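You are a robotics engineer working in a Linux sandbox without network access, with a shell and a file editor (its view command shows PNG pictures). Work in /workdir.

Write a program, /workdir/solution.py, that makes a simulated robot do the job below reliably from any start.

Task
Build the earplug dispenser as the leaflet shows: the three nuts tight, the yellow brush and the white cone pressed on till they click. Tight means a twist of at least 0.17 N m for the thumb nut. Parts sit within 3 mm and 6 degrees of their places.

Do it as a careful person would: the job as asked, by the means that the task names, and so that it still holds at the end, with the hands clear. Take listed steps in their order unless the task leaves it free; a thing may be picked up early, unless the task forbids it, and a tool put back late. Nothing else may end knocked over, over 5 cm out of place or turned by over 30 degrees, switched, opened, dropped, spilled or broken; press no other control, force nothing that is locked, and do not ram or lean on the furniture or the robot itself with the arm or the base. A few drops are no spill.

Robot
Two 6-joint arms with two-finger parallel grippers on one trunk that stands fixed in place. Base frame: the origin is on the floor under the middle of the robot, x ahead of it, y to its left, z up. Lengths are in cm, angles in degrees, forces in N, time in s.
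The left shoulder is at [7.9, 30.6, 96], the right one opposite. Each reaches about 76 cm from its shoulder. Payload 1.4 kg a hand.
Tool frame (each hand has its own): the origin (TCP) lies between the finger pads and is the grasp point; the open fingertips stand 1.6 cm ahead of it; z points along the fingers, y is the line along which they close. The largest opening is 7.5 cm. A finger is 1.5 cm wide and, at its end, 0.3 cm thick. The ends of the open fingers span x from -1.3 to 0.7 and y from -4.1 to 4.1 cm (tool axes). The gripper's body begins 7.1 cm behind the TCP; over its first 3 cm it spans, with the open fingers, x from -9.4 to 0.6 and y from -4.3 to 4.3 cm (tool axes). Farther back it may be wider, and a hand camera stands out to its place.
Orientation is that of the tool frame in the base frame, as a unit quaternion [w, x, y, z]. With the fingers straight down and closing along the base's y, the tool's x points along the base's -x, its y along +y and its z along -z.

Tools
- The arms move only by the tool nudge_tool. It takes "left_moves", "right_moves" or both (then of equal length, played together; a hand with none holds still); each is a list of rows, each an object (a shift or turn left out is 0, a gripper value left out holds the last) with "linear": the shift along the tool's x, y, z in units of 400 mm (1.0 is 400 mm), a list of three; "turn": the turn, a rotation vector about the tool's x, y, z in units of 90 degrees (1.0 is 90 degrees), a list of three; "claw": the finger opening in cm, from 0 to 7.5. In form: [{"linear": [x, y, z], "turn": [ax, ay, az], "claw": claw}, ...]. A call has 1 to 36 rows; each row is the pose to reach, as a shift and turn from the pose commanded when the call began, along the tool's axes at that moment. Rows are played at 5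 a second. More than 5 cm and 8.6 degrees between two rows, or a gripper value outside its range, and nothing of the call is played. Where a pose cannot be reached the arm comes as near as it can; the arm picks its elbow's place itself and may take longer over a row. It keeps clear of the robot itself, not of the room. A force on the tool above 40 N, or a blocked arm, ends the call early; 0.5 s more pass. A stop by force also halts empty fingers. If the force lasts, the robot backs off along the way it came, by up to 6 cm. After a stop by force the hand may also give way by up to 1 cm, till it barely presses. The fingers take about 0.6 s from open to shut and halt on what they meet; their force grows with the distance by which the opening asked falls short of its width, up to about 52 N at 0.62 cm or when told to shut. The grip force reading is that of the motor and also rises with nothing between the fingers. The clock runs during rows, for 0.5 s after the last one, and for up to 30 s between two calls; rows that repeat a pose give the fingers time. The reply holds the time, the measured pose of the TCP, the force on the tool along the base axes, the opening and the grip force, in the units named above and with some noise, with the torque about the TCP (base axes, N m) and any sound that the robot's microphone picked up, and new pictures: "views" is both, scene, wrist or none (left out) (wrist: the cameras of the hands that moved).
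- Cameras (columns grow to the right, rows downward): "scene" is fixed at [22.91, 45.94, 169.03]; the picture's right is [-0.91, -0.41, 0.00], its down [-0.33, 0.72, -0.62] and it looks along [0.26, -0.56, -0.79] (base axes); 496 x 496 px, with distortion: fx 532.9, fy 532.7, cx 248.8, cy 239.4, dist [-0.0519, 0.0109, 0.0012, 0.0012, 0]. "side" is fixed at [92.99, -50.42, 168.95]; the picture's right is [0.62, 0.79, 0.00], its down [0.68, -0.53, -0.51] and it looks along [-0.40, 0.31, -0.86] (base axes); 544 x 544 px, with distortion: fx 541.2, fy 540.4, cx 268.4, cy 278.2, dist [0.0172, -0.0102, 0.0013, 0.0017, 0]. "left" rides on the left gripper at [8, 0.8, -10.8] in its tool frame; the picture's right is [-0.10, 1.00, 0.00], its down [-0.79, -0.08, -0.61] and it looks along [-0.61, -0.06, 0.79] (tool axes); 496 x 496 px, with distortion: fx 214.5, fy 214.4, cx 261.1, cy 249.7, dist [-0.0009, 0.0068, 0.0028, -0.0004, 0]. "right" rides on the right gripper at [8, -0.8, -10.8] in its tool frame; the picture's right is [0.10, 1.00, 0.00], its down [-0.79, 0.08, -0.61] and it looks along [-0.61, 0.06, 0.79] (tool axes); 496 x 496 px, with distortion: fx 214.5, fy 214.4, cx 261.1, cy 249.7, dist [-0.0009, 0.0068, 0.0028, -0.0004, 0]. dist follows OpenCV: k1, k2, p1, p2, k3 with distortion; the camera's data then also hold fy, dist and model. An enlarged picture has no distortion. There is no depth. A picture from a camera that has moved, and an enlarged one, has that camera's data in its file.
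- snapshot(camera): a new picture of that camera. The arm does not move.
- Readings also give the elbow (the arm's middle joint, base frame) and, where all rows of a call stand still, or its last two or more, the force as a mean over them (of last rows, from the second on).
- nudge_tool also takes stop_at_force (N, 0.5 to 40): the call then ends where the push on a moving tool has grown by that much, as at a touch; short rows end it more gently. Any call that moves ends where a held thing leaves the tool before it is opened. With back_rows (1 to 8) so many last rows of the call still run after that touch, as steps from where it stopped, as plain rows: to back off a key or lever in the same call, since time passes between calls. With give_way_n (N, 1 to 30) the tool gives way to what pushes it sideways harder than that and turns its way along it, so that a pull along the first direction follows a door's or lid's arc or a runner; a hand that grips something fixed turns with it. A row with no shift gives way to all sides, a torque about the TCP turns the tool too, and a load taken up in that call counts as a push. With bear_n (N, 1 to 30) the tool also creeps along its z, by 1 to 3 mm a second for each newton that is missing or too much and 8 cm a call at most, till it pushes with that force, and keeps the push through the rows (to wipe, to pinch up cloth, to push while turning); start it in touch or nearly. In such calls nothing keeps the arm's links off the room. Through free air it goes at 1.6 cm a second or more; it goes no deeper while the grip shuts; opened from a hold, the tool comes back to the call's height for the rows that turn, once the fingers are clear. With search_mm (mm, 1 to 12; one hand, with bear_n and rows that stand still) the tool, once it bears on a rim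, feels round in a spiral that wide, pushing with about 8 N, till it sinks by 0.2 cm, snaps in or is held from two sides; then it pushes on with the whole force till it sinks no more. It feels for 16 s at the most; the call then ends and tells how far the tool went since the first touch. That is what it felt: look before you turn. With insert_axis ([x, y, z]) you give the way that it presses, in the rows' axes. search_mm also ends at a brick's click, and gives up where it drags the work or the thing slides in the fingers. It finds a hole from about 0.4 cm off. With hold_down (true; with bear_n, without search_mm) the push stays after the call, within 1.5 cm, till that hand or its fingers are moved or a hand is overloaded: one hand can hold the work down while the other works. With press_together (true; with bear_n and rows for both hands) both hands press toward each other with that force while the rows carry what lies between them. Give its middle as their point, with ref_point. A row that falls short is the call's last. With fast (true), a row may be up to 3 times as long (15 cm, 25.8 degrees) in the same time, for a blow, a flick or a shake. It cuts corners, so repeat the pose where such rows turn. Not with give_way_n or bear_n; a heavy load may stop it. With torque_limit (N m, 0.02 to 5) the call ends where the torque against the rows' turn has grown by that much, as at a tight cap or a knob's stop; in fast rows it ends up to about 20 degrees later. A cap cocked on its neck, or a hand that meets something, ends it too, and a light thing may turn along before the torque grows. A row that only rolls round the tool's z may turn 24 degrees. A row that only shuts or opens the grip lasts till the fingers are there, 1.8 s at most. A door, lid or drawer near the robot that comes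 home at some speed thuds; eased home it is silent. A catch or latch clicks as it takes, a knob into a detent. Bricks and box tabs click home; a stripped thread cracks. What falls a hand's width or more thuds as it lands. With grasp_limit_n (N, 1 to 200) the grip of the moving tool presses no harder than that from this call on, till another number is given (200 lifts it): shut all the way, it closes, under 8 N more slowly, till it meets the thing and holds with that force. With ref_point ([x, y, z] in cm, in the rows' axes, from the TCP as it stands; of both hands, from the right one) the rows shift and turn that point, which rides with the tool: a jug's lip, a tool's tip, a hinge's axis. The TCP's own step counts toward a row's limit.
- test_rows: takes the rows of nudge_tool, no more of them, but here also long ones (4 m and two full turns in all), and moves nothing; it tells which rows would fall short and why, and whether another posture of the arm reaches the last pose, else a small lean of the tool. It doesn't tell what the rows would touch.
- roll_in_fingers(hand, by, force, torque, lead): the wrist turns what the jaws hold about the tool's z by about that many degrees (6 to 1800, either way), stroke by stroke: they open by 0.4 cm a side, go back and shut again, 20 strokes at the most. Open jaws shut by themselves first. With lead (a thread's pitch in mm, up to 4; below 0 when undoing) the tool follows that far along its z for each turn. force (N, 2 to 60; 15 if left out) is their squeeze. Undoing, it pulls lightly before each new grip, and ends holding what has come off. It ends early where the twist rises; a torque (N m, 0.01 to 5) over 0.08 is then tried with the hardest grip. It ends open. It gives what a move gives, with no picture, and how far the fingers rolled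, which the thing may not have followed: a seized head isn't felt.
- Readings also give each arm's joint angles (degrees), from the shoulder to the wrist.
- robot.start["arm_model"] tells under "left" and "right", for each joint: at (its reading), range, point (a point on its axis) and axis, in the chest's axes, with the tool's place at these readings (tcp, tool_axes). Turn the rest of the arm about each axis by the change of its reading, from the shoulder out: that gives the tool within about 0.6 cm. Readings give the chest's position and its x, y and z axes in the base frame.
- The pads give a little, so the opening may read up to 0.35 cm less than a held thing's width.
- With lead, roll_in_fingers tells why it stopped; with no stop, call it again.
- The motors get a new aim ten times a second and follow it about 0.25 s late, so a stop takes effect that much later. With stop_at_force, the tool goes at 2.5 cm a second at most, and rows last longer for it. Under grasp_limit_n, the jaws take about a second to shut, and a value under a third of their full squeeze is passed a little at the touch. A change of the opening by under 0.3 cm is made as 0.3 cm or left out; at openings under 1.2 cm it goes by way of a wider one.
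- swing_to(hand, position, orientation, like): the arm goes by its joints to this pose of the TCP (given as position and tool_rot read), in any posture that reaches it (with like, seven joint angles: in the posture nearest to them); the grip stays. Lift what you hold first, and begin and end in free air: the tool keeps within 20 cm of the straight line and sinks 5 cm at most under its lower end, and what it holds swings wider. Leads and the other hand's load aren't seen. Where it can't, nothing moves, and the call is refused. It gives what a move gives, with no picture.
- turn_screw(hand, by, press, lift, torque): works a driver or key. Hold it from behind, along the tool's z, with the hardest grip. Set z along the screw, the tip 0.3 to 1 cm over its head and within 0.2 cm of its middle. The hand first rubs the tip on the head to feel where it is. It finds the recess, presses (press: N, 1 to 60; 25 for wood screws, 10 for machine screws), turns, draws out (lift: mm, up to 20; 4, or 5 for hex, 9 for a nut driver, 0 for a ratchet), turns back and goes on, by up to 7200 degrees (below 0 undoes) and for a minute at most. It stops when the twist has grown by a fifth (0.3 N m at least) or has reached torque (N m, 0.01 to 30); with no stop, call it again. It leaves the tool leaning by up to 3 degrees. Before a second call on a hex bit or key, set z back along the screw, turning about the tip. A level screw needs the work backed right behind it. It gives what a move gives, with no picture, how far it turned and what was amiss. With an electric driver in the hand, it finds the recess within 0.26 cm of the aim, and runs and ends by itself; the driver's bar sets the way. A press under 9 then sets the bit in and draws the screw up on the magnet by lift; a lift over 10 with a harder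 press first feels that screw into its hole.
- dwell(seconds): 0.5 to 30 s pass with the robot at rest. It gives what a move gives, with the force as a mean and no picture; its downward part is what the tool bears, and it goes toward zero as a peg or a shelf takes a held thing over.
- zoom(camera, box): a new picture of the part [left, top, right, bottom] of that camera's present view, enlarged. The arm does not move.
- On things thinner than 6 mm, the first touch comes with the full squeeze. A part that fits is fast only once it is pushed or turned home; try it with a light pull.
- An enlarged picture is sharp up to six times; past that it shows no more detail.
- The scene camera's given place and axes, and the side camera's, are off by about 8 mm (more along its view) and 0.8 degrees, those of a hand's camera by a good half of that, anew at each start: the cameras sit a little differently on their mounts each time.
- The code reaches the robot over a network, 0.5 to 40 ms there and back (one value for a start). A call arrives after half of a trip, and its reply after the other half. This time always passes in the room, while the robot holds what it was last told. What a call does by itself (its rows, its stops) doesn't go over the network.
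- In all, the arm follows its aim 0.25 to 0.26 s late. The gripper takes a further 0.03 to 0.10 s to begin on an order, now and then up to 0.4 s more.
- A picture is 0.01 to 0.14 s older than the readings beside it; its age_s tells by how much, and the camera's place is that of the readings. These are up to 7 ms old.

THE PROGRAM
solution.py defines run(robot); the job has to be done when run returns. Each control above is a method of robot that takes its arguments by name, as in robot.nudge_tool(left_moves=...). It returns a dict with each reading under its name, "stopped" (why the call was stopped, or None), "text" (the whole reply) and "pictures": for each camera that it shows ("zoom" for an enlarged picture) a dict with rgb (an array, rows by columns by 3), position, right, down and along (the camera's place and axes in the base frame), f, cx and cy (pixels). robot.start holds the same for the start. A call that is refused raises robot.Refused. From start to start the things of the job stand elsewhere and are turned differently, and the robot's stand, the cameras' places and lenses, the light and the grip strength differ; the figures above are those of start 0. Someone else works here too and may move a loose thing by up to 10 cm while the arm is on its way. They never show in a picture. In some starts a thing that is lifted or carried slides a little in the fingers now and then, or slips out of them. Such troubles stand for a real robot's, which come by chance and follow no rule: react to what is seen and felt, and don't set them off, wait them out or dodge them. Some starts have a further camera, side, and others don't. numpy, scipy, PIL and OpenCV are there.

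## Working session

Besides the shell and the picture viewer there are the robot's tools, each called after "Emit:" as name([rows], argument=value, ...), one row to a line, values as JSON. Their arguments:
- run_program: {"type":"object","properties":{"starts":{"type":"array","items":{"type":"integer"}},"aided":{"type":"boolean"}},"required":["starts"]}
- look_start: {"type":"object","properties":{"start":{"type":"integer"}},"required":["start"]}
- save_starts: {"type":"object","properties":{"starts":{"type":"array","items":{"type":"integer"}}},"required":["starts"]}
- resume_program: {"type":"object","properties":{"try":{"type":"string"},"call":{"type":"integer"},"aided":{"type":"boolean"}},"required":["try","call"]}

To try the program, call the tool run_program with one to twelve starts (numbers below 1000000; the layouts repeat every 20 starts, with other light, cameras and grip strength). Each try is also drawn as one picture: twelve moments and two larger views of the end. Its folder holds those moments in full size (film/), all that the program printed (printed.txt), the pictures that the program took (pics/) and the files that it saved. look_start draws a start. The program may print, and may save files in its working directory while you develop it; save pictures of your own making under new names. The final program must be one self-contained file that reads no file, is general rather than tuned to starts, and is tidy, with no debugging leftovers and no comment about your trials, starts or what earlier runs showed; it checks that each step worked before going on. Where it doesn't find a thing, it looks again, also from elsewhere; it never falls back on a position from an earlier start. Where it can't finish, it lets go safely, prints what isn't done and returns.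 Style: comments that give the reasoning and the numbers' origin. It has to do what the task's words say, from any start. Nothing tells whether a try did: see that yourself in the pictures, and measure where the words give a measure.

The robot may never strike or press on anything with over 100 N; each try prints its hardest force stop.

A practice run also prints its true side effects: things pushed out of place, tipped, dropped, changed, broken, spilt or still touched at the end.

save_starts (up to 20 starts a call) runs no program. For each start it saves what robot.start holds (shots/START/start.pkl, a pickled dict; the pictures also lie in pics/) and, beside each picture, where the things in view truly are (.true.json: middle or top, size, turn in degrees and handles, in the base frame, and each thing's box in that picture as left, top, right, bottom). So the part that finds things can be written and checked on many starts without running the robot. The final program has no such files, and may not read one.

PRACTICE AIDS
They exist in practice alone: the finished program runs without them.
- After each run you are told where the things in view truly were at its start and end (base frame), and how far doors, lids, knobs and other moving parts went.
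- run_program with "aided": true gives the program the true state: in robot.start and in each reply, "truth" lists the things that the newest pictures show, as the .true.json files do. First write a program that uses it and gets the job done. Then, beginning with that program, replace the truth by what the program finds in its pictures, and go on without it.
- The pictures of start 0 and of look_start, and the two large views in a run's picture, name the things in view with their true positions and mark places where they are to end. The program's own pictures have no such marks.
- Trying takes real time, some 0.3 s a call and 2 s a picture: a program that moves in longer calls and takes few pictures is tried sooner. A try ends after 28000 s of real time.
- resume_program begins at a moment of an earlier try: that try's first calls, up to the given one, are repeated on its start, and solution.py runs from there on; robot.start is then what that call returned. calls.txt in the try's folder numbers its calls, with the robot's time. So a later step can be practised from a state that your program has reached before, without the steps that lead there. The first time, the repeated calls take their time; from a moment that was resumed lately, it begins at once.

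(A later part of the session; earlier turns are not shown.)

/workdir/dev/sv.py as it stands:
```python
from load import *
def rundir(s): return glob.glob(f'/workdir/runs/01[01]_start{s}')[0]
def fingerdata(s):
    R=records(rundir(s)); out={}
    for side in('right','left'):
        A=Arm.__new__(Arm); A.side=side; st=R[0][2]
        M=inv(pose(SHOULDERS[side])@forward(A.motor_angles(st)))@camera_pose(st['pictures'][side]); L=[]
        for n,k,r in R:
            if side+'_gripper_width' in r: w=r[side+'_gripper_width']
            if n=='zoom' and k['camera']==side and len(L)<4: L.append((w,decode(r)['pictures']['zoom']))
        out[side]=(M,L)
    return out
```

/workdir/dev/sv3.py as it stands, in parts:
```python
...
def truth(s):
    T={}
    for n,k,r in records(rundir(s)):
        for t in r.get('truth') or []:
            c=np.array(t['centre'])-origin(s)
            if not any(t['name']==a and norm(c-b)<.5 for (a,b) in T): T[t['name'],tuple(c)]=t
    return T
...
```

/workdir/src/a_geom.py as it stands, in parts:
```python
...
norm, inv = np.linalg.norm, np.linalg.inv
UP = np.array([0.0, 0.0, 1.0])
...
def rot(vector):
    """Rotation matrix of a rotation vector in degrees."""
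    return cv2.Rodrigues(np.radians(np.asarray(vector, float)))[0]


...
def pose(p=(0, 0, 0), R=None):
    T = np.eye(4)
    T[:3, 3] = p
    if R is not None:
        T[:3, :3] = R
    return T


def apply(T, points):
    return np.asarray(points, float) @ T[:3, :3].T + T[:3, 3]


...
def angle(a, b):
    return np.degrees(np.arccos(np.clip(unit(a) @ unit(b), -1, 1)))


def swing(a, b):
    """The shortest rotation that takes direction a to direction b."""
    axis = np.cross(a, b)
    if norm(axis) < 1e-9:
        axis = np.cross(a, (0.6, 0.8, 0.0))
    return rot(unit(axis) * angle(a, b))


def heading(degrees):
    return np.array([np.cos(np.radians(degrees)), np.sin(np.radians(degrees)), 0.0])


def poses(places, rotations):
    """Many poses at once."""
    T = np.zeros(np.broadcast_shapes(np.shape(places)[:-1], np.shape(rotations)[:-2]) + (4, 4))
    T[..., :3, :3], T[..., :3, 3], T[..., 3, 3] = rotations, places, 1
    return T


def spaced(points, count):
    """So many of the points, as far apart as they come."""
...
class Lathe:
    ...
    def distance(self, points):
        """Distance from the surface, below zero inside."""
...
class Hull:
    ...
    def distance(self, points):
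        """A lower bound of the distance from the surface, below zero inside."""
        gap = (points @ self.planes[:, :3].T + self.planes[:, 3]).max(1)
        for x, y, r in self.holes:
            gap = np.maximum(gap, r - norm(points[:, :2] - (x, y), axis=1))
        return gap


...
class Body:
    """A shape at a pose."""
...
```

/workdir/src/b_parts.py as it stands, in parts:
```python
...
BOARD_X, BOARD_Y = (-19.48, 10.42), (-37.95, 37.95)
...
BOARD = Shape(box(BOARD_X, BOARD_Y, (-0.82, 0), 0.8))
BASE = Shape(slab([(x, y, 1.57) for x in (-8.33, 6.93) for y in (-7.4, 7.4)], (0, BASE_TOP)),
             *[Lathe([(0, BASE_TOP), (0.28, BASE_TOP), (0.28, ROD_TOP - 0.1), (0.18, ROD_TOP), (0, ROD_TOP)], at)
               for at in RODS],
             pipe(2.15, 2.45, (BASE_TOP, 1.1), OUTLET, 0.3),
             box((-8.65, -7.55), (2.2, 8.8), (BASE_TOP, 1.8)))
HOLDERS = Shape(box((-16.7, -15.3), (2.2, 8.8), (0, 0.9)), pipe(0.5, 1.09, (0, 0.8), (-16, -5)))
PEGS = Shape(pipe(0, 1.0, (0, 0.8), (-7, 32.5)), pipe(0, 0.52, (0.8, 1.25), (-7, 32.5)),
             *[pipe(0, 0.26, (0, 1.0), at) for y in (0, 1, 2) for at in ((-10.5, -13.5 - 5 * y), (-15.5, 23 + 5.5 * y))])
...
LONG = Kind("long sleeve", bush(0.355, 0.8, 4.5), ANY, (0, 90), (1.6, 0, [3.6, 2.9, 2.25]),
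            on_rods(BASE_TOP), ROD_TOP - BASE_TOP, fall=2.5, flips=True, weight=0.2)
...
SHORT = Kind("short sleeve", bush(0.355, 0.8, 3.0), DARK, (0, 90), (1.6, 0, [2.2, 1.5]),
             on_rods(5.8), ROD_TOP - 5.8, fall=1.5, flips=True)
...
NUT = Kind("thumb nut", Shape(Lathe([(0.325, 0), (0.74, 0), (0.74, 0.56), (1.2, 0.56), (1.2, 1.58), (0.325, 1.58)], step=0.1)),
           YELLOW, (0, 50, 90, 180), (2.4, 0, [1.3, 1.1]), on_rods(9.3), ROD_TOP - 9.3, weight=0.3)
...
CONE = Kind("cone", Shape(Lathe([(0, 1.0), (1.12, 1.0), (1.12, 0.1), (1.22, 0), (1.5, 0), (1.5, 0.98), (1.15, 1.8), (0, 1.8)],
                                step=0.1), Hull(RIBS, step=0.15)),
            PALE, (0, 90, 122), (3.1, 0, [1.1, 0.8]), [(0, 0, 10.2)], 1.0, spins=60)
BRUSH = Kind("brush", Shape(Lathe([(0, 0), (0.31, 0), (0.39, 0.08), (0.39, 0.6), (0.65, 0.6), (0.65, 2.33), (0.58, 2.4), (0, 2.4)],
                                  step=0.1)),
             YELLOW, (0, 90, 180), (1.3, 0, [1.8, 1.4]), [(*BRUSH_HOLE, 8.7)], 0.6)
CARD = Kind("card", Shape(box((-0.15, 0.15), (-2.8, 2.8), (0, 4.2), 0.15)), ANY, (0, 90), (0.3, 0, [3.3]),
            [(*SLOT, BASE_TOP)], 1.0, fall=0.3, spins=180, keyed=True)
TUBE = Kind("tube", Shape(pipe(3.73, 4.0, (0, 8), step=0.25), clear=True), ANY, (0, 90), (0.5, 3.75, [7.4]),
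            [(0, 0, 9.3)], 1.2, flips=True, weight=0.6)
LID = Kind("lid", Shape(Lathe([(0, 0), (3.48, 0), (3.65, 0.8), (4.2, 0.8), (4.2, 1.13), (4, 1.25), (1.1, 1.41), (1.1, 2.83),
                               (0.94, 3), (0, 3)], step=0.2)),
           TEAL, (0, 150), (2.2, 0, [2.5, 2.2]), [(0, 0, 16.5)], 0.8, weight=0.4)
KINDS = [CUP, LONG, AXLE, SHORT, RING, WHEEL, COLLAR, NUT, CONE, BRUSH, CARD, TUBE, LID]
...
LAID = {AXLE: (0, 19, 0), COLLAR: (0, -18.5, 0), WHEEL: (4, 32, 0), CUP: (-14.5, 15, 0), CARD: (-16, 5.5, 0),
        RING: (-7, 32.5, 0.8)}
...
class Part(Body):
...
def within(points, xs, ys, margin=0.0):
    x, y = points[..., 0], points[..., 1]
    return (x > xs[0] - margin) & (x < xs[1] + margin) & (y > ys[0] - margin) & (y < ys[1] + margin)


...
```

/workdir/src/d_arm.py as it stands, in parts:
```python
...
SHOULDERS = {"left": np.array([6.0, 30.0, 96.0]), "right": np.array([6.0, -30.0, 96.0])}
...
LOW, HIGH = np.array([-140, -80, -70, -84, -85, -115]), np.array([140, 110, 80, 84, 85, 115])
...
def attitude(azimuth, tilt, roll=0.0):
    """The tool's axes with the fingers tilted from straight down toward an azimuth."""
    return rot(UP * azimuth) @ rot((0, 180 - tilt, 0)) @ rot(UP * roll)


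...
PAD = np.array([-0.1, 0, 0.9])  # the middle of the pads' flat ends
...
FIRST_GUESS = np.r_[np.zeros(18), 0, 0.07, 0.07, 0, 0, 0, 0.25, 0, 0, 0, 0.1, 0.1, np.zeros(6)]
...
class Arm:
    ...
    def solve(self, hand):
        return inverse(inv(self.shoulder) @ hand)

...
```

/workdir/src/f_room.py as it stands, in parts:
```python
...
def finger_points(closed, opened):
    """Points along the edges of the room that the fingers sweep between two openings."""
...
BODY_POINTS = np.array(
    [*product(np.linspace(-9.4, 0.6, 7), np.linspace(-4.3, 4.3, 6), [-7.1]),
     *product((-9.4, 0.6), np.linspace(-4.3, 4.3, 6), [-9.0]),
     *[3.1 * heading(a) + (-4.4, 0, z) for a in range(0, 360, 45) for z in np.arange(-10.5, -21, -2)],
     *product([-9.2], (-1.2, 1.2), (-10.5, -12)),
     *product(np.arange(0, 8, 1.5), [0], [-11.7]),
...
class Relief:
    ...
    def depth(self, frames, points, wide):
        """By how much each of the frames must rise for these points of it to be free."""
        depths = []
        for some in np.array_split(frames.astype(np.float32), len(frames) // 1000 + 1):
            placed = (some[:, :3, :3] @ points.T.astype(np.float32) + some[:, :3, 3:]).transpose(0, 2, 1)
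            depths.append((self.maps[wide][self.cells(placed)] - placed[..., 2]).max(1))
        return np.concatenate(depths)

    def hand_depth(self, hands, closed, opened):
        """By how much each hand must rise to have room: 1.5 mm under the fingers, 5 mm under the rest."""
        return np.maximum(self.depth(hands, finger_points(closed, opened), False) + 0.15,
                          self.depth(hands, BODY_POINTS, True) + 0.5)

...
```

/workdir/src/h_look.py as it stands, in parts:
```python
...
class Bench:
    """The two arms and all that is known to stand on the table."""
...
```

```bash
cd /workdir/dev && for f in build.py note.py rec.py load.py m_close.py t_hunt.py sv3.py util.py close1.py; do echo "=== $f"; cat $f; done
```

```text
=== build.py
"""build.py [main.py] : src/*.py (+ dev recorder + main) -> solution.py"""
import glob,sys
s=''.join(open(f).read() for f in sorted(glob.glob('/workdir/src/*.py')))
if len(sys.argv)>1:
    s+='\n\n'+open('/workdir/dev/note.py').read()+open('/workdir/dev/rec.py').read()
    for m in sys.argv[1:]: s+='\n\n'+open(m).read()
open('/workdir/solution.py','w').write(s); compile(s,'solution.py','exec'); print(len(s.splitlines()),'lines')
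=== note.py
NOTE={'n':0,'shots':[]}
def note(*a,views=None,bodies=()):
    R=NOTE.get('robot'); n=R.n if R else 0
    print(n,*[('%.2f'%x if isinstance(x,(float,np.floating)) else str(x).replace('  ',' ').replace('  ',' ')) for x in a])
    if views and R and not NOTE.get('replay'):
        with open('notes.pkl','ab') as f: pickle.dump((n,a[0],len(views),views[0].camera.T,views[0].camera.blockers[0].T,[(b.name,b.T) for b in bodies]),f)
=== rec.py
import pickle, sys, time, traceback
np.set_printoptions(precision=2, suppress=True, linewidth=200)
class Recorder:
    def __init__(s, robot):
        s.robot, s.f, s.n = robot, open('rec.pkl', 'wb'), 0
        s.start, s.Refused = robot.start, robot.Refused
        s.real = {}
        s.put('start', {}, robot.start)
    def put(s, name, kw, r):
        r = dict(r)
        r['pictures'] = {k: {**p, 'rgb': cv2.imencode('.png', p['rgb'])[1]} for k, p in (r.get('pictures') or {}).items()}
        pickle.dump((name, kw, r), s.f); s.f.flush()
    def __getattr__(s, name):
        def call(**kw):
            t = time.time(); r = getattr(s.robot, name)(**kw); s.n += 1
            e = s.real.setdefault(name, [0, 0]); e[0] += 1; e[1] += time.time() - t
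            s.put(name, kw, {**r, 'real': time.time() - t}); return r
        return call
def run(robot):
    out = sys.stdout; sys.stdout = open('log.txt', 'w', buffering=1); t = time.time(); R = Recorder(robot); msg = ''; NOTE['robot'] = R
    try: msg = main(R) or ''
    except Exception: msg = traceback.format_exc()[-600:]; traceback.print_exc(file=sys.stdout)
    sys.stdout = out
    print(msg, 'real %.0f' % (time.time() - t), {k: (v[0], round(v[1])) for k, v in R.real.items()})
=== load.py
import os; os.environ["OMP_NUM_THREADS"]=os.environ["OPENBLAS_NUM_THREADS"]="1"
import glob,sys,pickle,time
sys.path.insert(0,'/workdir/dev')
from util import *
for _f in sorted(glob.glob('/workdir/src/*.py')):
    exec(compile(open(_f).read(),_f,'exec'))
exec(open('/workdir/dev/note.py').read())
np.set_printoptions(precision=2,suppress=True,linewidth=200)
def bright(a,g=.7): return (255*(a/255.)**g).astype('uint8')
def overlay(view,bodies,others=(),up=1,crop=None):
    im=bright(view.rgb)
    if up!=1: im=cv2.resize(im,None,fx=up,fy=up,interpolation=cv2.INTER_CUBIC)
    for b in bodies:
        P,px,n,d=drawn(view,b.T,seen_edges(view.camera.T[:3,3],b,list(bodies)+list(others)))
        if not len(P): continue
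        o,c=edge_offsets(view,px,n,2)
        for p,g in zip(px,(c>0)&(abs(o)<1.2)):
            u,v=np.round((p+.5)*up-.5).astype(int); im[v,u]=(0,255,0) if g else (255,0,0)
    return im
def records(d):
    out=[]
    with open(d+'/rec.pkl','rb') as f:
        while True:
            try: out.append(pickle.load(f))
            except Exception: return out
def decode(r):
    r=dict(r); r['pictures']={k:{**p,'rgb':cv2.imdecode(p['rgb'],1)} for k,p in r['pictures'].items()}; return r
class EndOfRecord(Exception): pass
class Replay:
    class Refused(Exception): pass
    def __init__(s,d,stop=None): s.R=records(d); s.start=decode(s.R[0][2]); s.n=0; s.stop=stop
    def __getattr__(s,name):
        def call(**kw):
            s.n+=1
            if s.n>=len(s.R) or s.n==s.stop: raise EndOfRecord('end')
            if s.R[s.n][0]!=name: raise EndOfRecord(f'call {s.n}: {name} but recorded {s.R[s.n][0]}')
            return decode(s.R[s.n][2])
        return call
=== m_close.py
TILES=[(j*160,i*160,176) for i in range(2) for j in range(3)]
def main(robot):
    B=Bench(robot); R,L=B.arms; t=[x for x in robot.start['truth'] if x['name']=='hopper tube'][0]['centre']
    s={66.0:0,70.4:1}.get(t[0],3 if t[1]<-52 else 8); B.loose=list(B.laid)
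    T={0:[(R,(-13.5,-42,0.3),2.2),(R,(-12.3,-13,1.1),1.5),(R,(-13,-6.2,.8),1.5),(R,(-6,-32.5,1.5),4.5),(R,(5,-40.2,3.6),5.5),(R,(-10.5,-20,1),4)],
       1:[(R,(-17,-29,1.6),2.2),(R,(-21.5,-7,-.5),1.5),(R,(-8.1,5.5,1.3),3.6),(R,(-16,5.5,2),3.6),(R,(-14.5,15,1.3),2.7),(R,(-2.2,-6.2,10),1.5)],
       3:[(R,(-21.7,-2.5,0),1.5),(R,(-18,-40,1),4.5),(R,(0,-18.5,1),4.6),(L,(-7,32.5,1),1.5),(L,(-15.5,28.5,.5),6)],
       8:[(R,(-17,-35.5,1.6),2.2),(R,(-16,-5,1.2),1.5),(L,(4,32,2),5.3),(L,(0,19,2),3),(L,(-21,29,1),2.5)]}[s]
    for A in dict.fromkeys(a for a,_,_ in T):
        B.seat_camera(A)
        for t,skew in ([((-10,10),-15),((-11,-12),15),((-11,-34),-10)] if A is R else [((-10,12),15),((-11,32),-15)]):
            B.travel(A,B.viewpoint(A,np.array([*t,0.]),40,32,skew,20),.3); B.look(A,tiles=[(40,0,240),(230,0,240)],marks=B.laid)
    rel=B.relief()
    for A,X,r in T:
        X=np.array(X,float)
        for steep,skew in((30,-25),(52,30),(70,0)):
            for d in np.arange(15,40.):
                H=B.viewpoint(A,X,d,steep,skew,14); P=apply(H,np.r_[finger_points(7,7),BODY_POINTS])
                if P[:,2].min()>(5.8 if X[0]<0 or X[1]>-30 else 10) and rel.hand_depth(H[None],7,7)[0]<-1.5: break
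            B.travel(A,H,7); note('target',X,d); B.look(A,[X+r*np.r_[np.eye(3),-np.eye(3)]],marks=B.laid)
=== t_hunt.py
from sv3 import *
import resource
NAME={'hopper tube':'tube','hopper lid':'lid'}
def one(s):
    V=[stitched(v[1:]) for v in views(s)]; B=landmarks(); t=time.time(); K=[LONG,SHORT,NUT,CONE,BRUSH,TUBE,LID]
    F=find_parts([k for k in K for i in k.places],V,B); T=truth(s); o=f'{s} {time.time()-t:.0f}s {resource.getrusage(0).ru_maxrss//1000}M'
    for k in K:
        o+=' |'+k.name[:2]+k.name[-1]; n=len(k.places)
        for i,(sc,p) in enumerate([x for x in F if x[1].kind is k][:n+1]):
            e=[norm(p.middle-c) for (m,c) in T if NAME.get(m,m)==k.name]; tl=angle(p.T[:3,2],UP)
            o+=(' (%.0f)'%(100*sc) if i==n else ' %.0f'%(100*sc)+('' if e and min(e)<.35 else '@%.0f,%.0f,t%.0f'%(*p.middle[:2],tl)))
    print(o,flush=True); pickle.dump([(sc,p.name,p.T) for sc,p in F],open(f'/tmp/hunt{s}.pkl','wb'))
if __name__=='__main__': one(int(sys.argv[1]))
=== sv3.py
from sv2 import *
SV=pickle.load(open('/workdir/dev/sv2.pkl','rb'))
def stand(s): return {3:(0,-5),15:(0,-5),16:(0,-5),6:(-15,-15),9:(-15,-15),18:(-15,-15)}.get(s%20,(0,0))
def origin(s): return np.array([61+stand(s)[0],-12+stand(s)[1],75.1])
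def views(s):
    R=records(rundir(s)); out=[]
    for side,T,H,w,ix in SV[s][0]:
        cam=Camera(T,[Body('fingers',fingers(w),H),Body('palm',PALM,H)]); cam.side=side
        out.append([View(decode(R[i][2])['pictures']['zoom'],cam) for i in ix])
    return out
def truth(s):
    T={}
    for n,k,r in records(rundir(s)):
        for t in r.get('truth') or []:
            c=np.array(t['centre'])-origin(s)
            if not any(t['name']==a and norm(c-b)<.5 for (a,b) in T): T[t['name'],tuple(c)]=t
    return T
def ortho(VV,res=7):
    X=np.stack(np.meshgrid(np.arange(24,-26,-1/res),np.arange(52,-54,-1/res),0,indexing='ij'),-1)[:,:,0]; best=np.zeros(X.shape[:2]); im=np.zeros(X.shape,'uint8')
    for V in VV:
        w=V[0].project(X)[0]; free=(w[...,1]<215)|(abs(w[...,0]-261)>80)
        for v in V[1:]:
            px,d=v.project(X); q=np.where(v.inside(px)&free,1/norm(X-v.camera.T[:3,3]-(8,0,0),axis=2),0); m=q>best; best[m]=q[m]; im[m]=sample(cv2.GaussianBlur(v.rgb,(0,0),1),px)[m]
    return im
if __name__=='__main__':
    for k in(0,1): mont([bright(ortho(views(s)),.85) for s in range(10*k,10*k+10)],f'/tmp/o{k}.png',2,labels=range(10*k,10*k+10))
    print([len(truth(s)) for s in range(20)]); print({k[0]:v for k,v in truth(0).items() if 'nut' in k[0] or 'cone' in k[0] or 'brush' in k[0]})
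def crop(VV,X,size,k=0,n=240):
    X=np.array(X,float); L=[]
    for V in VV:
        c=[(min(px.min(),(496-px).min()),v) for v in V[1:] for px,d in[v.project(X)]]; m,v=max(c,key=lambda a:a[0])
        if m>5 and not any(b.hides(X[None],v.camera.T[:3,3])[0] for b in v.camera.blockers): L.append((v.project(X)[1],v))
    L.sort(key=lambda a:a[0]); v=L[min(k,len(L)-1)][1]; e=unit(X-v.camera.T[:3,3]); r=unit(np.cross(e,(1,0,1))); d=np.cross(e,r)
    g=np.linspace(-size/2,size/2,n); px=v.project(X+g[None,:,None]*r+g[:,None,None]*d)[0].astype('f4')
    return bright(cv2.remap(v.rgb,px[...,0],px[...,1],cv2.INTER_CUBIC))
=== util.py
from PIL import Image, ImageDraw
import numpy as np
def mont(ims,out,n,size=None,labels=None):
    ims=[Image.open(f).convert('RGB') if isinstance(f,str) else (Image.fromarray(f) if isinstance(f,np.ndarray) else f) for f in ims]
    if size: ims=[i.resize((size,int(size*i.height/i.width)),Image.LANCZOS) for i in ims]
    w=max(i.width for i in ims);h=max(i.height for i in ims)
    M=Image.new('RGB',(w*n,h*((len(ims)+n-1)//n)))
    d=ImageDraw.Draw(M)
    for k,i in enumerate(ims):
        M.paste(i,(k%n*w,k//n*h))
        if labels: d.text((k%n*w+3,k//n*h+3),str(labels[k]),fill=(255,255,0))
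    M.save(out)
def plot(series,w=300,h=240,title=''):
    """series: list of (xs,ys,colour)"""
    import cv2
    im=np.full((h,w,3),255,'uint8'); X=np.concatenate([np.ravel(s[0]) for s in series]); Y=np.concatenate([np.ravel(s[1]) for s in series])
    fx=lambda x:int(28+(w-34)*(x-X.min())/(np.ptp(X)+1e-9)); fy=lambda y:int(h-14-(h-22)*(y-Y.min())/(np.ptp(Y)+1e-9))
    def ticks(V):
        st=10**np.floor(np.log10(np.ptp(V)/3+1e-9)); st*=[k for k in(1,2,5,10) if np.ptp(V)/st/k<=9][0]; return np.arange(np.ceil(V.min()/st)*st,V.max(),st)
    for y in ticks(Y): cv2.line(im,(26,fy(y)),(w,fy(y)),(210,)*3); cv2.putText(im,'%.3g'%round(y,6),(0,fy(y)+3),0,.3,(0,0,0))
    for x in ticks(X): cv2.line(im,(fx(x),0),(fx(x),h-12),(225,)*3); cv2.putText(im,'%.3g'%round(x,6),(fx(x)-6,h-2),0,.3,(0,0,0))
    for xs,ys,c in series:
        c={'r':(230,0,0),'g':(0,160,0),'b':(0,0,255),'k':(0,0,0),'y':(230,190,0),'m':(200,0,200),'c':(0,180,200)}[c]
        for x,y in zip(np.ravel(xs),np.ravel(ys)): cv2.circle(im,(fx(x),fy(y)),2 if len(X)<600 else 1,c,-1)
    cv2.putText(im,title,(32,10),0,.35,(0,0,0)); return im
=== close1.py
from load import *
def notes(d):
    out=[]
    with open(d+'/notes.pkl','rb') as f:
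        while 1:
            try: out.append(pickle.load(f))
            except EOFError: return out
def closeups(s):
    d=f'/workdir/runs/016_start{s}'; R=records(d); out=[]
    for n,tag,k,T,H,B in notes(d):
        if k==2:
            cam=Camera(T,[Body('f',fingers(7),H),Body('p',PALM,H)]); out.append([View(decode(R[i][2])['pictures']['zoom'],cam) for i in(n-1,n)])
    return out
if __name__=='__main__':
    C={s:closeups(s) for s in(0,1,3,8)}
    sel=[(0,0),(1,0),(8,0),(0,1),(1,1),(8,1),(0,2),(3,0),(0,3),(3,1),(0,4),(1,5)]
    mont([bright(v[1].rgb) for s,k in sel for v in C[s][3*k:3*k+3]],'/tmp/a.png',6,size=300)
    sel=[(0,5),(1,2),(1,3),(1,4),(3,2),(3,3),(8,2),(8,3)]
    mont([bright(v[1].rgb) for s,k in sel for v in C[s][3*k:3*k+3]],'/tmp/b.png',6,size=300)
```

View /workdir/start0/pics/000_scene.png

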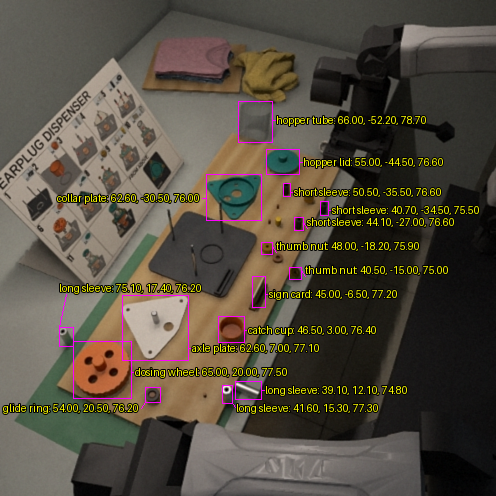

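```bash
cd /workdir && cat > src/g_plan.py <<'EOF'


# ---------------------------------------------------------------- planning grasps
# The jaws always close across a part's axis. A grasp has to suit both the place where the part
# lies and the place where it goes; where none does, the part is set down on the board between
# two grasps, which also hands it from one arm to the other. Costs are plain numbers: about 1
# for something that is a little awkward.

REGRASP = 4.0
CONTACTS = [(PAD, 0.0), (np.array([0.15, 0, 1.25]), 0.6), (np.array([-0.3, 0, 1.25]), 0.6)]
GAPS = (1.6, 1.1, 0.7)  # by how much the jaws open wider than a part, where there is room
SPUN = np.array([pose(R=rot(UP * spin)) for spin in range(0, 360, 10)])


@lru_cache(None)
def grasps(kind):
    """Poses of the tool in a part's frame, and the cost of each."""
    points, found = np.r_[finger_points(kind.width + 0.6, kind.width + 0.7), BODY_POINTS], []
    tilts = np.arange(-82.5, 83, 7.5) if kind.keyed else np.arange(-180, 180, 7.5)
    spins = SPUN[9:9 + kind.spins // 10 if kind.keyed and kind is not CARD else 10] if kind.spins < 360 else SPUN
    for tilt, (contact, cost), height, offset in product(tilts, CONTACTS, kind.heights, {kind.offset, -kind.offset}):
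        R = attitude(0, tilt)
        grasp = pose((0, offset, height) - R @ contact, R)
        if kind.shape.distance(apply(SPUN[9] @ grasp, points)).min() > 0.08:
            found += [(spin @ grasp, cost + 0.3 * kind.heights.index(height)) for spin in spins]
    return tuple(map(np.array, zip(*found)))


def aliases(kind, T):
    """The poses in which a part stands as it does at T."""
    same = SPUN[::kind.spins // 10] if kind.keyed else SPUN
    if kind.flips:
        same = np.r_[same, same @ pose(UP * kind.height, rot((180, 0, 0)))]
    return T @ same


def raised(T, height):
    return pose(UP * height) @ T


def strain(arm, hands):
    """The cost of reaching each hand: a stretched arm lands less exactly, and joints need some play left."""
    q, beyond = arm.solve(hands)
    left = np.minimum(q - LOW, HIGH - q).min(-1)
    cost = (((beyond + 7) / 5).clip(0) ** 2 + ((15 - left) / 12).clip(0) ** 2
            + (q[..., 4] / 75) ** 2 + (q[..., 5] / 150) ** 2)
    return np.where((beyond < -0.2) & (left > 2), cost, np.inf)


def holds(arm, kind, options, relief, lift=4.0, extra=0.0):
    """For each grasp: the least cost of holding a part at one of these poses, and that pose."""
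    hands = options @ grasps(kind)[0][:, None]
    cost = np.full(hands.shape[:2], np.inf)
    some = hands[..., 2, 2] < 0.1
    cost[some] = strain(arm, hands[some])
    some = np.isfinite(cost)
    cost[some] += np.where(relief.depth(hands[some], BODY_POINTS, True) < -0.5, 0, np.inf)
    some = np.isfinite(cost)
    hands = hands[some]
    narrow, wide = [relief.hand_depth(hands, kind.width, kind.width + gap) for gap in (GAPS[-1], GAPS[0])]
    room = -relief.depth(hands, BODY_POINTS, True)
    cost[some] = (np.maximum(cost[some], strain(arm, raised(hands, lift))) + np.where(narrow > 0, np.inf, 0)
                  + 0.5 * (wide > 0) + 0.6 * (2 - room).clip(0))
    cost += extra
    return cost.min(1), options[cost.argmin(1)]


def resting_places(kind, relief, count):
    """Poses on free parts of the board in which a part can be set down."""
    clear = kind.size + 0.6
    cells = np.array([(x, y, 0.0) for x in range(-18, 10) for y in range(-36, 37)])
    cells = cells[within(cells, BOARD_X, BOARD_Y, -clear)]
    disc = np.array([r * heading(a) for r in np.linspace(0, clear, 6) for a in range(0, 360, 15)])
    cells = cells[relief.depth(poses(cells, np.eye(3)), disc, True) < 0.05]
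    return spaced(cells, count) if len(cells) else []


class Leg:
    """One carry: an arm takes a part at a pose with a grasp, and brings it to a goal."""

    def __init__(self, cost, arm, part, start, grasp, goal, last):
        self.cost, self.arm, self.part, self.start, self.grasp, self.goal, self.last = cost, arm, part, start, grasp, goal, last


def plan(bench, parts, place):
    """The first leg of the cheapest way to bring one of these like parts to its place."""
    kind, relief = parts[0].kind, bench.relief()
    tools, base = grasps(kind)
    goals = np.concatenate([aliases(kind, raised(place, h)) for h in np.unique(np.linspace(0, kind.fall, 4))])
    # For each arm and grasp: the cost of all that is still to do, where the leg ends and whether it is the last.
    ahead = {}
    for arm in bench.arms:
        cost, ends = holds(arm, kind, goals, relief, kind.entry + 1.5, 0.4 * ((goals @ (*kind.middle, 1))[:, 2]
                                                                             - apply(place, kind.middle)[2]))
        ahead[arm] = (2 * cost + base, ends, np.ones(len(base), bool))
    picks = [(arm, part, *holds(arm, kind, aliases(kind, part.T), room))
             for part in parts for room in [bench.relief(part)] for arm in bench.arms]
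    stops = []
    for regrasps in range(4):
        legs = []
        for arm, part, cost, starts in picks:
            rest, ends, last = ahead[arm]
            k = (cost + rest).argmin()
            legs.append(Leg(cost[k] + rest[k], arm, part, starts[k], tools[k], ends[k], last[k]))
        best = min(legs, key=lambda leg: leg.cost)
        least = min(rest.min() for rest, _, _ in ahead.values())
        if best.cost < least + REGRASP * (regrasps + 1) * (1 if regrasps == 0 else 1.6) or regrasps == 3:
            return best
        if regrasps < 2:  # upright places first; lying ones only where those don't help
            room = bench.relief(best.part if len(parts) == 1 else None)
            for tilt in kind.rests[1:] if regrasps else [0]:
                yaws = range(0, 180 if kind.flips else 360, 30) if tilt else range(0, kind.spins if kind.keyed else 1, 45)
                for spot, yaw in product(resting_places(kind, room, 12 if tilt or kind.keyed else 20), yaws):
                    R = rot(UP * yaw) @ rot((0, tilt, 0))
                    T = pose(spot - UP * (kind.corners @ R[2]).min(), R)
                    stops.append({arm: holds(arm, kind, aliases(kind, T), room) for arm in bench.arms})
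        values = [REGRASP + min((stop[arm][0] + ahead[arm][0]).min() for arm in bench.arms) for stop in stops]
        for (stop, value), arm in product(zip(stops, values), bench.arms):
            rest, ends, last = ahead[arm]
            total = stop[arm][0] + base + value
            better = total < rest
            rest[better], ends[better], last[better] = total[better], stop[arm][1][better], False
EOF
ls /tmp/hunt*.pkl | wc -l; cat dev/sv2.py; python - <<'EOF'
import sys; sys.path.insert(0,'/workdir/dev')
from sv3 import *
for k,v in truth(8).items(): print(k[0],np.array(k[1]),{a:b for a,b in v.items() if a not in('name','centre','box')})
EOF
```

```text
20
from sv import *
exec(open('/workdir/dev/m_survey.py').read().split('def main')[0])
def landmarks(): return [Body('board',BOARD,np.eye(4)),Body('base',BASE,np.eye(4)),Body('holders',HOLDERS,np.eye(4)),Body('pegs',PEGS,np.eye(4))]+[Part(k,pose(p)) for k,p in LAID.items()]
def survey(s):
    robot=Replay(rundir(s)); B=landmarks(); out=[]; log=''
    p=robot.zoom()['pictures']['zoom']; sc,W=find_board([View(p,Camera(camera_pose(p)))],B,75.1)
    arms={s:Arm(robot,s,inv(W)) for s in('left','right')}
    def park(A): A.follow(paced([A.angles,[30 if A.side=='left' else -30,-15,15,75,0,0]]))
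    park(arms['left'])
    for side,n in(('right',3),('left',2)):
        A=arms[side]
        def go(): A.read(robot.nudge_tool())
        go(); V=[]
        for w in(7,4,0.8):
            go(); V.append(A.picture(Camera(A.seat,[Body('f',fingers(A.opening),np.eye(4)),Body('p',PALM,np.eye(4))]),0,0,0))
        robot.zoom()
        F=Free([v.camera for v in V],A.spread[SEAT,SEAT]); sh=locate([(v,v.camera.blockers[0]) for v in V],F,[],.6); A.learn(np.eye(36)[SEAT],F)
        log+=f' | F{sh:.2f} {abs(difference(A.seat,FT[s,side])).reshape(2,3).max(1)}'
        for k in range(n):
            go(); cam=A.camera(); V=[A.picture(cam,0,0,0) for i in range(7)]; H=A.camera_rates()
            F=Free([cam]+cam.blockers,H@A.spread@H.T+doubt(.01,.02))
            sh=locate(list(product(V[:1],B)),F,B,.7); sh2,c=fit(list(product(V[1:],B)),F,B,(5,3,2,2)); A.learn(H,F); d=difference(F.T,F.start)
            log+=f' {sh:.2f}/{sh2:.2f}/{np.sqrt(d@F.stiffness@d):.1f}'
            out.append((side,cam.T,A.hand,A.opening,list(range(robot.n-6,robot.n+1))))
        if side=='right': go()
    print(s,log,flush=True); return out,{k:(A.state,A.spread,A.guess) for k,A in arms.items()}
FT=pickle.load(open('/workdir/dev/fing2.pkl','rb'))[1]
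if __name__=='__main__':
    from multiprocessing import Pool
    with Pool(2) as p: pickle.dump(p.map(survey,range(20)),open('sv2.pkl','wb'))
catch cup [-14.5  15.    1.3] {'size': [4.8, 4.8, 2.6], 'yaw': -90.0, 'tilt': 0, 'foot_top_z': [75.1, 77.7]}
long sleeve [-0.9 43.1  1.1] {'size': [1.6, 1.6, 4.5], 'yaw': -108.0, 'tilt': 0, 'foot_top_z': [74.0, 78.5]}
long sleeve [-10.4  43.5   1.1] {'size': [1.6, 1.6, 4.5], 'yaw': -86.0, 'tilt': 0, 'foot_top_z': [74.0, 78.5]}
long sleeve [-21.   29.7   1.1] {'size': [1.6, 1.6, 4.5], 'yaw': 73.0, 'tilt': 0, 'foot_top_z': [74.0, 78.5]}
axle plate [ 1.6 19.   2. ] {'size': [14.8, 12.5, 3.9], 'yaw': -90.0, 'tilt': 0, 'foot_top_z': [75.1, 79.0]}
glide ring [-7.  32.5  1.1] {'size': [2.6, 2.6, 0.6], 'yaw': -90.0, 'tilt': 0, 'foot_top_z': [75.9, 76.5]}
dosing wheel [ 4.  32.   2.4] {'size': [10.3, 10.3, 4.8], 'yaw': -90.0, 'tilt': 0, 'foot_top_z': [75.1, 79.9]}
short sleeve [-10.5 -13.5   1.5] {'size': [1.6, 1.6, 3.0], 'yaw': -90.0, 'tilt': 0, 'foot_top_z': [75.1, 78.1]}
short sleeve [-10.5 -18.5   1.5] {'size': [1.6, 1.6, 3.0], 'yaw': -90.0, 'tilt': 0, 'foot_top_z': [75.1, 78.1]}
short sleeve [-10.5 -23.5   1.5] {'size': [1.6, 1.6, 3.0], 'yaw': -90.0, 'tilt': 0, 'foot_top_z': [75.1, 78.1]}
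collar plate [  1.6 -18.5   0.9] {'size': [14.8, 12.5, 1.7], 'yaw': -90.0, 'tilt': 0, 'foot_top_z': [75.1, 76.8]}
hopper tube [  8.8 -32.5   4. ] {'size': [8.0, 8.0, 8.0], 'yaw': -90.0, 'tilt': 0, 'foot_top_z': [75.1, 83.1]}
hopper lid [ -6.  -32.5   1.5] {'size': [8.4, 8.4, 3.0], 'yaw': -90.0, 'tilt': 0, 'foot_top_z': [75.1, 78.1]}
sign card [-16.    5.5   2.1] {'size': [5.6, 0.3, 4.2], 'yaw': -90.0, 'tilt': 0, 'foot_top_z': [75.1, 79.3]}
thumb nut [-18.7  -9.4   0.8] {'size': [2.4, 2.4, 1.6], 'yaw': -150.0, 'tilt': 0, 'foot_top_z': [75.1, 76.7]}
thumb nut [-17.4 -16.7   0.8] {'size': [2.4, 2.4, 1.6], 'yaw': -13.0, 'tilt': 0, 'foot_top_z': [75.1, 76.7]}
```

```bash
cd /workdir/dev && cat > mklay.py <<'EOF'
from sv3 import *
NAME={'hopper tube':'tube','hopper lid':'lid'}; K={k.name:k for k in KINDS}; L={}
for s in range(20):
    H=pickle.load(open(f'/tmp/hunt{s}.pkl','rb')); out=[]
    for (m,c),t in truth(s).items():
        k=K.get(NAME.get(m,m)); c=np.array(c)
        if k in(LONG,SHORT,NUT,TUBE,LID):
            if t['tilt']==0: out.append((k.name,pose(c-k.middle)))
            else:
                h=[T for sc,n,T in H if n==k.name and norm(apply(T,k.middle)-c)<.6]
                print(s,k.name,c,t['tilt'],t['yaw'],[(round(angle(T[:3,2],UP)),round(np.degrees(np.arctan2(T[1,2],T[0,2])))) for T in h[:1]])
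                if h: out.append((k.name,h[0]))
    out.append((NUT.name,pose((-16,-23.5,0))))
    for k in(CONE,BRUSH): out+=[(n,T) for sc,n,T in H if n==k.name][:1]
    L[s]=out
pickle.dump(L,open('lay.pkl','wb'))
print([(n,T[:3,3]) for n,T in L[8][-3:]],[(n,T[:3,3]) for sc,n,T in pickle.load(open(f'/tmp/hunt8.pkl','rb')) if 'nut' in n][:4])
EOF
timeout 300 python mklay.py
```

```text
0 long sleeve [-21.9  24.1  -0.3] 90 90.0 []
0 tube [  5.  -40.2   3.6] 12 -2.0 [(11, -96)]
0 thumb nut [-20.5  -3.   -0.1] 23 94.0 [(23, 161)]
1 long sleeve [-21.8  35.7  -0.3] 90 87.0 []
2 short sleeve [-21.8  -6.5  -0.3] 90 86.0 []
2 lid [-10.6 -41.3   1. ] 10 -144.0 [(9, -85)]
3 tube [  9.8 -38.8   3.5] 10 -6.0 [(10, -54)]
3 lid [-17.4 -40.    1.1] 12 -116.0 [(12, -92)]
3 thumb nut [-21.9  -2.5   0.1] 90 85.0 [(19, 32)]
4 tube [ 11.  -38.7   3.5] 9 -87.0 [(9, -49)]
5 lid [-19.4 -40.8   1. ] 11 -26.0 [(10, -88)]
5 thumb nut [-20.5  -5.6   0.1] 56 116.0 [(62, 169)]
5 thumb nut [-20.5 -16.6  -0.1] 22 -15.0 [(25, -167)]
6 short sleeve [-21.3 -18.4  -0.3] 90 97.0 []
6 thumb nut [-20.5 -13.8   0. ] 54 -155.0 [(54, 178)]
7 tube [ 14.4 -34.6   3.4] 9 85.0 [(7, -3)]
7 thumb nut [-20.9  -8.4   0.1] 90 93.0 []
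9 short sleeve [-22.1 -23.9  -0.3] 90 87.0 [(96, 180)]
9 tube [ 14.7 -32.2   3.4] 8 -27.0 [(8, 2)]
10 long sleeve [-4.9 40.4 -0.3] 90 -4.0 []
10 tube [  8.7 -36.5   3.8] 14 66.0 [(14, -47)]
11 tube [ 14.5 -34.3   3.4] 9 -73.0 [(9, 0)]
11 lid [-12.7 -41.6   0.9] 9 -32.0 [(9, -92)]
11 thumb nut [-20.5 -22.5   0. ] 29 96.0 [(29, 168)]
12 tube [ 14.2 -34.    3.5] 9 -90.0 [(9, 7)]
12 lid [ -5.7 -40.    1.1] 12 99.0 [(12, -84)]
12 thumb nut [-20.5 -23.5   0.1] 58 83.0 [(60, -170)]
13 tube [ 11.4 -40.2   3.5] 9 116.0 [(8, -57)]
14 long sleeve [-17.3  40.4  -0.3] 90 178.0 []
14 lid [-11.8 -39.    1.3] 16 -71.0 [(16, -90)]
14 thumb nut [-21.   -9.6   0.1] 90 90.0 []
15 tube [ 14.7 -30.3   3.4] 8 166.0 [(8, -1)]
16 thumb nut [-20.5  -7.1   0. ] 52 107.0 [(58, -177)]
16 thumb nut [-20.7 -16.4  -0.1] 20 -90.0 [(20, -179)]
17 short sleeve [-21.9 -13.8  -0.3] 90 86.0 [(74, 1)]
17 lid [ -7.4 -41.5   0.9] 9 -178.0 [(9, -89)]
17 thumb nut [-20.5  -0.4   0.1] 90 -106.0 [(10, 0)]
18 tube [ 12.5 -36.3   3.5] 10 -46.0 [(10, -22)]
19 tube [  5.4 -39.3   3.8] 15 -49.0 [(15, -89)]
[('thumb nut', array([-16. , -23.5,   0. ])), ('cone', array([-17.19, -35.31,   0.18])), ('brush', array([10.77, 31.9 ,  0.68]))] [('thumb nut', array([-16.26, -23.58,   0.05])), ('thumb nut', array([-18.88,  -9.33,  -0.04])), ('thumb nut', array([-17.43, -16.88,  -0.05])), ('thumb nut', array([-16.27,  -4.81,   1.47]))]
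```

```bash
cd /workdir/dev && cat > mklay.py <<'EOF'
from sv3 import *
NAME={'hopper tube':'tube','hopper lid':'lid'}; K={k.name:k for k in KINDS}; L={}
def lying(k,c,az,tilt=90): R=swing(UP,attitude(az,180-tilt)[:,2]); return pose(c-R@k.middle,R)
for s in range(20):
    H=pickle.load(open(f'/tmp/hunt{s}.pkl','rb')); out=[]
    for (m,c),t in truth(s).items():
        k=K.get(NAME.get(m,m)); c=np.array(c)
        if k in(LONG,SHORT,NUT,TUBE,LID):
            if t['tilt']==0: out.append((k.name,pose(c-k.middle)))
            elif t['tilt']==90: out.append((k.name,lying(k,c,t['yaw']%180+90 if k is NUT else t['yaw'])))
            else: out.append((k.name,[T for sc,n,T in H if n==k.name and norm(apply(T,k.middle)-c)<.6][0]))
    out.append((NUT.name,pose((-16.2,-23.5,0))))
    for k in(CONE,BRUSH): out+=[(n,T) for sc,n,T in H if n==k.name][:1]
    if s==8: out[-1]=('brush',pose((-16,-5,.2)))
    if s==1: out[-2]=('cone',pose((-17,-29,0))); out[-1]=('brush',lying(BRUSH,np.array([-21.5,-7,-.45]),90))
    print(s,len(out),[(n,T[:3,3].round(1),round(angle(T[:3,2],UP)),round(np.degrees(np.arctan2(T[1,2],T[0,2])))) for n,T in out[-2:]])
    L[s]=out
pickle.dump(L,open('lay.pkl','wb'))
EOF
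timeout 300 python mklay.py
cat > t_plan.py <<'EOF'
from load import *
import resource
def stand(s): return {3:(0,-5),15:(0,-5),16:(0,-5),6:(-15,-15),9:(-15,-15),18:(-15,-15)}.get(s%20,(0,0))
def origin(s): return np.array([61+stand(s)[0],-12+stand(s)[1],75.1])
K={k.name:k for k in KINDS}
class FA(Arm):
    def __init__(s,side,floor): s.side=side; s.guess=floor@pose(SHOULDERS[side]); s.state=FIRST_GUESS.copy(); s.held=None
def fake(s):
    B=Bench.__new__(Bench); B.fixed=[Body(n,sh,np.eye(4)) for n,sh in(("board", BOARD), ("base", BASE), ("holders", HOLDERS), ("pegs", PEGS))]
    B.built=[]; B.loose=[Part(k,pose(p)) for k,p in LAID.items()]+[Part(K[n],T) for n,T in pickle.load(open('/workdir/dev/lay.pkl','rb'))[s]]
    B.arms=[FA(x,pose(-origin(s))) for x in('right','left')]; return B
def one(s):
    B=fake(s); o=f'{s}:'; t=time.time()
    for k in KINDS:
        o+=' |'+k.name[:2]
        for pl in k.places:
            o+=' '
            for i in range(4):
                L=plan(B,[p for p in B.loose if p.kind is k],pose(pl))
                if i==0: o+='%.1f'%L.cost
                o+=L.arm.side[0].upper()+'%.0f>%.0f'%(angle((L.start@L.grasp)[:3,2],-UP),angle((L.goal@L.grasp)[:3,2],-UP))
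                L.part.T=L.goal
                if L.last or not np.isfinite(L.cost): break
            L.part.T=pose(pl); B.loose.remove(L.part); B.built.append(L.part)
    print(o,'%.0fs %dM'%(time.time()-t,resource.getrusage(0).ru_maxrss//1000),flush=True)
if __name__=='__main__':
    for s in sys.argv[1:]: one(int(s))
EOF
echo 0 8 6 3 | timeout 500 xargs -P2 -n1 python t_plan.py
```

```text
0 13 [('cone', array([-13.9, -41.3,   1.4]), 125, -94), ('brush', array([-12.5, -13.8,   0. ]), 3, 65)]
1 12 [('cone', array([-17., -29.,   0.]), 0, 0), ('brush', array([-21.5,  -8.2,  -0.5]), 90, 90)]
2 13 [('cone', array([ -8.5, -31. ,   0. ]), 5, -22), ('brush', array([-16.9, -17.1,   0. ]), 2, -40)]
3 13 [('cone', array([ 12.9, -25.9,  -1.1]), 4, 34), ('brush', array([-13.5, -17.3,   0. ]), 2, -44)]
4 13 [('cone', array([ -8.7, -41.1,  -1. ]), 2, 62), ('brush', array([-20.5, -17.3,  -1.2]), 8, 1)]
5 13 [('cone', array([ -9.7, -28. ,   0. ]), 11, 6), ('brush', array([-12.9,  -1.5,  -0.1]), 8, -9)]
6 13 [('cone', array([-21.4, -39.6,   1.1]), 123, -132), ('brush', array([-14.5,  -2.8,  -0. ]), 6, 10)]
7 13 [('cone', array([-17.1, -39.9,  -1. ]), 1, -44), ('brush', array([ 14. , -10.9,  -1.1]), 3, -8)]
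8 13 [('cone', array([-17.2, -35.3,   0.2]), 2, 50), ('brush', array([-16. ,  -5. ,   0.2]), 0, 0)]
9 13 [('cone', array([-12.8, -40.7,  -0.9]), 9, -46), ('brush', array([-18.5, -12.3,  -0. ]), 3, 84)]
10 13 [('cone', array([-10.8, -40.2,  -1. ]), 9, 12), ('brush', array([-14.8,  -3.1,   0.1]), 9, -40)]
11 13 [('cone', array([  0.4, -40.2,  -0.9]), 7, 20), ('brush', array([-21.9, -19.4,  -0.4]), 93, -144)]
12 13 [('cone', array([-17.9, -41.5,   1.1]), 124, -87), ('brush', array([ 12.7, -16.1,  -1. ]), 2, 139)]
13 13 [('cone', array([ 10.1, -10.5,   2.5]), 120, -19), ('brush', array([-18. , -20.1,   0. ]), 4, 97)]
14 13 [('cone', array([-13.3, -27.5,   0. ]), 1, -42), ('brush', array([-12.4,  -2.1,  -0.1]), 9, -19)]
15 13 [('cone', array([-14.1, -34.8,   0.1]), 2, -115), ('brush', array([-21.6, -17.1,  -0.5]), 91, 179)]
16 13 [('cone', array([-14.4, -27.7,   0.2]), 8, -28), ('brush', array([-15.4, -20. ,   0.1]), 1, 37)]
17 13 [('cone', array([ -9.1, -28.6,   0. ]), 13, 8), ('brush', array([-20.1, -19.2,  -1.1]), 10, 177)]
18 13 [('cone', array([-7. , 32.8, -0.1]), 7, -163), ('brush', array([-14.4, -20. ,  -0. ]), 3, -34)]
19 13 [('cone', array([-11.2, -40.5,  -1. ]), 4, 43), ('brush', array([-18.2, -10.1,  -0. ]), 2, -42)]
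8: |cu 0.0R38>38 |lo 0.8R52>52 0.6L52>52 4.0L23>23R38>38 |ax 0.7R52>52 |sh 0.6R52>52 0.0R45>45 0.0R38>38 |gl infR180>180 |wh 2.2L60>60 |co 0.1R45>45 |th 0.0R60>60 0.1L60>60 0.2R60>60 |co 0.0R44>45 |br infR180>180 |ca 2.4L52>52 |tu 0.3R52>52 |li 0.0R52>52 9s 152M
0: |cu 0.0R38>38 |lo 0.8R52>52 2.4L30>60 infR180>0 |ax 0.7R52>52 |sh 0.0R60>60 0.0R45>45 0.0R38>38 |gl infR180>180 |wh 2.2L60>60 |co 0.0R45>45 |th 0.0R60>60 0.8L82>60 0.2R38>38 |co 4.3R40>90 |br infR177>180 |ca 2.4L52>52 |tu 0.3R53>52 |li 0.0R52>52 12s 152M
6: |cu 0.0R8>8 |lo 0.0R30>30 0.0R38>38 0.0R30>30 |ax 0.0R15>15 |sh 0.0R23>23 0.1R30>30 2.8R45>45 |gl 0.8R23>23 |wh 0.1R38>38 |co 0.0R8>8 |th 0.0R23>23 0.2R0>0 0.9R24>30 |co 2.0R53>75 |br 2.1R6>0 |ca 0.5L52>52 |tu 0.0R45>45 |li 0.0R15>15 4s 152M
3: |cu 0.0R30>30 |lo 0.3R52>52 1.1R52>52 4.0L45>45R38>38 |ax 0.2R52>52 |sh 0.1R60>60 0.0R45>45 infR180>180 |gl 2.6R45>45 |wh 4.1L52>52R52>52 |co 0.1R38>38 |th 0.0R60>60 1.1R60>60 2.9R45>45 |co infR176>58 |br infR178>180 |ca 3.5R23>23 |tu infR8>15 |li 0.0R60>68 15s 152M
```

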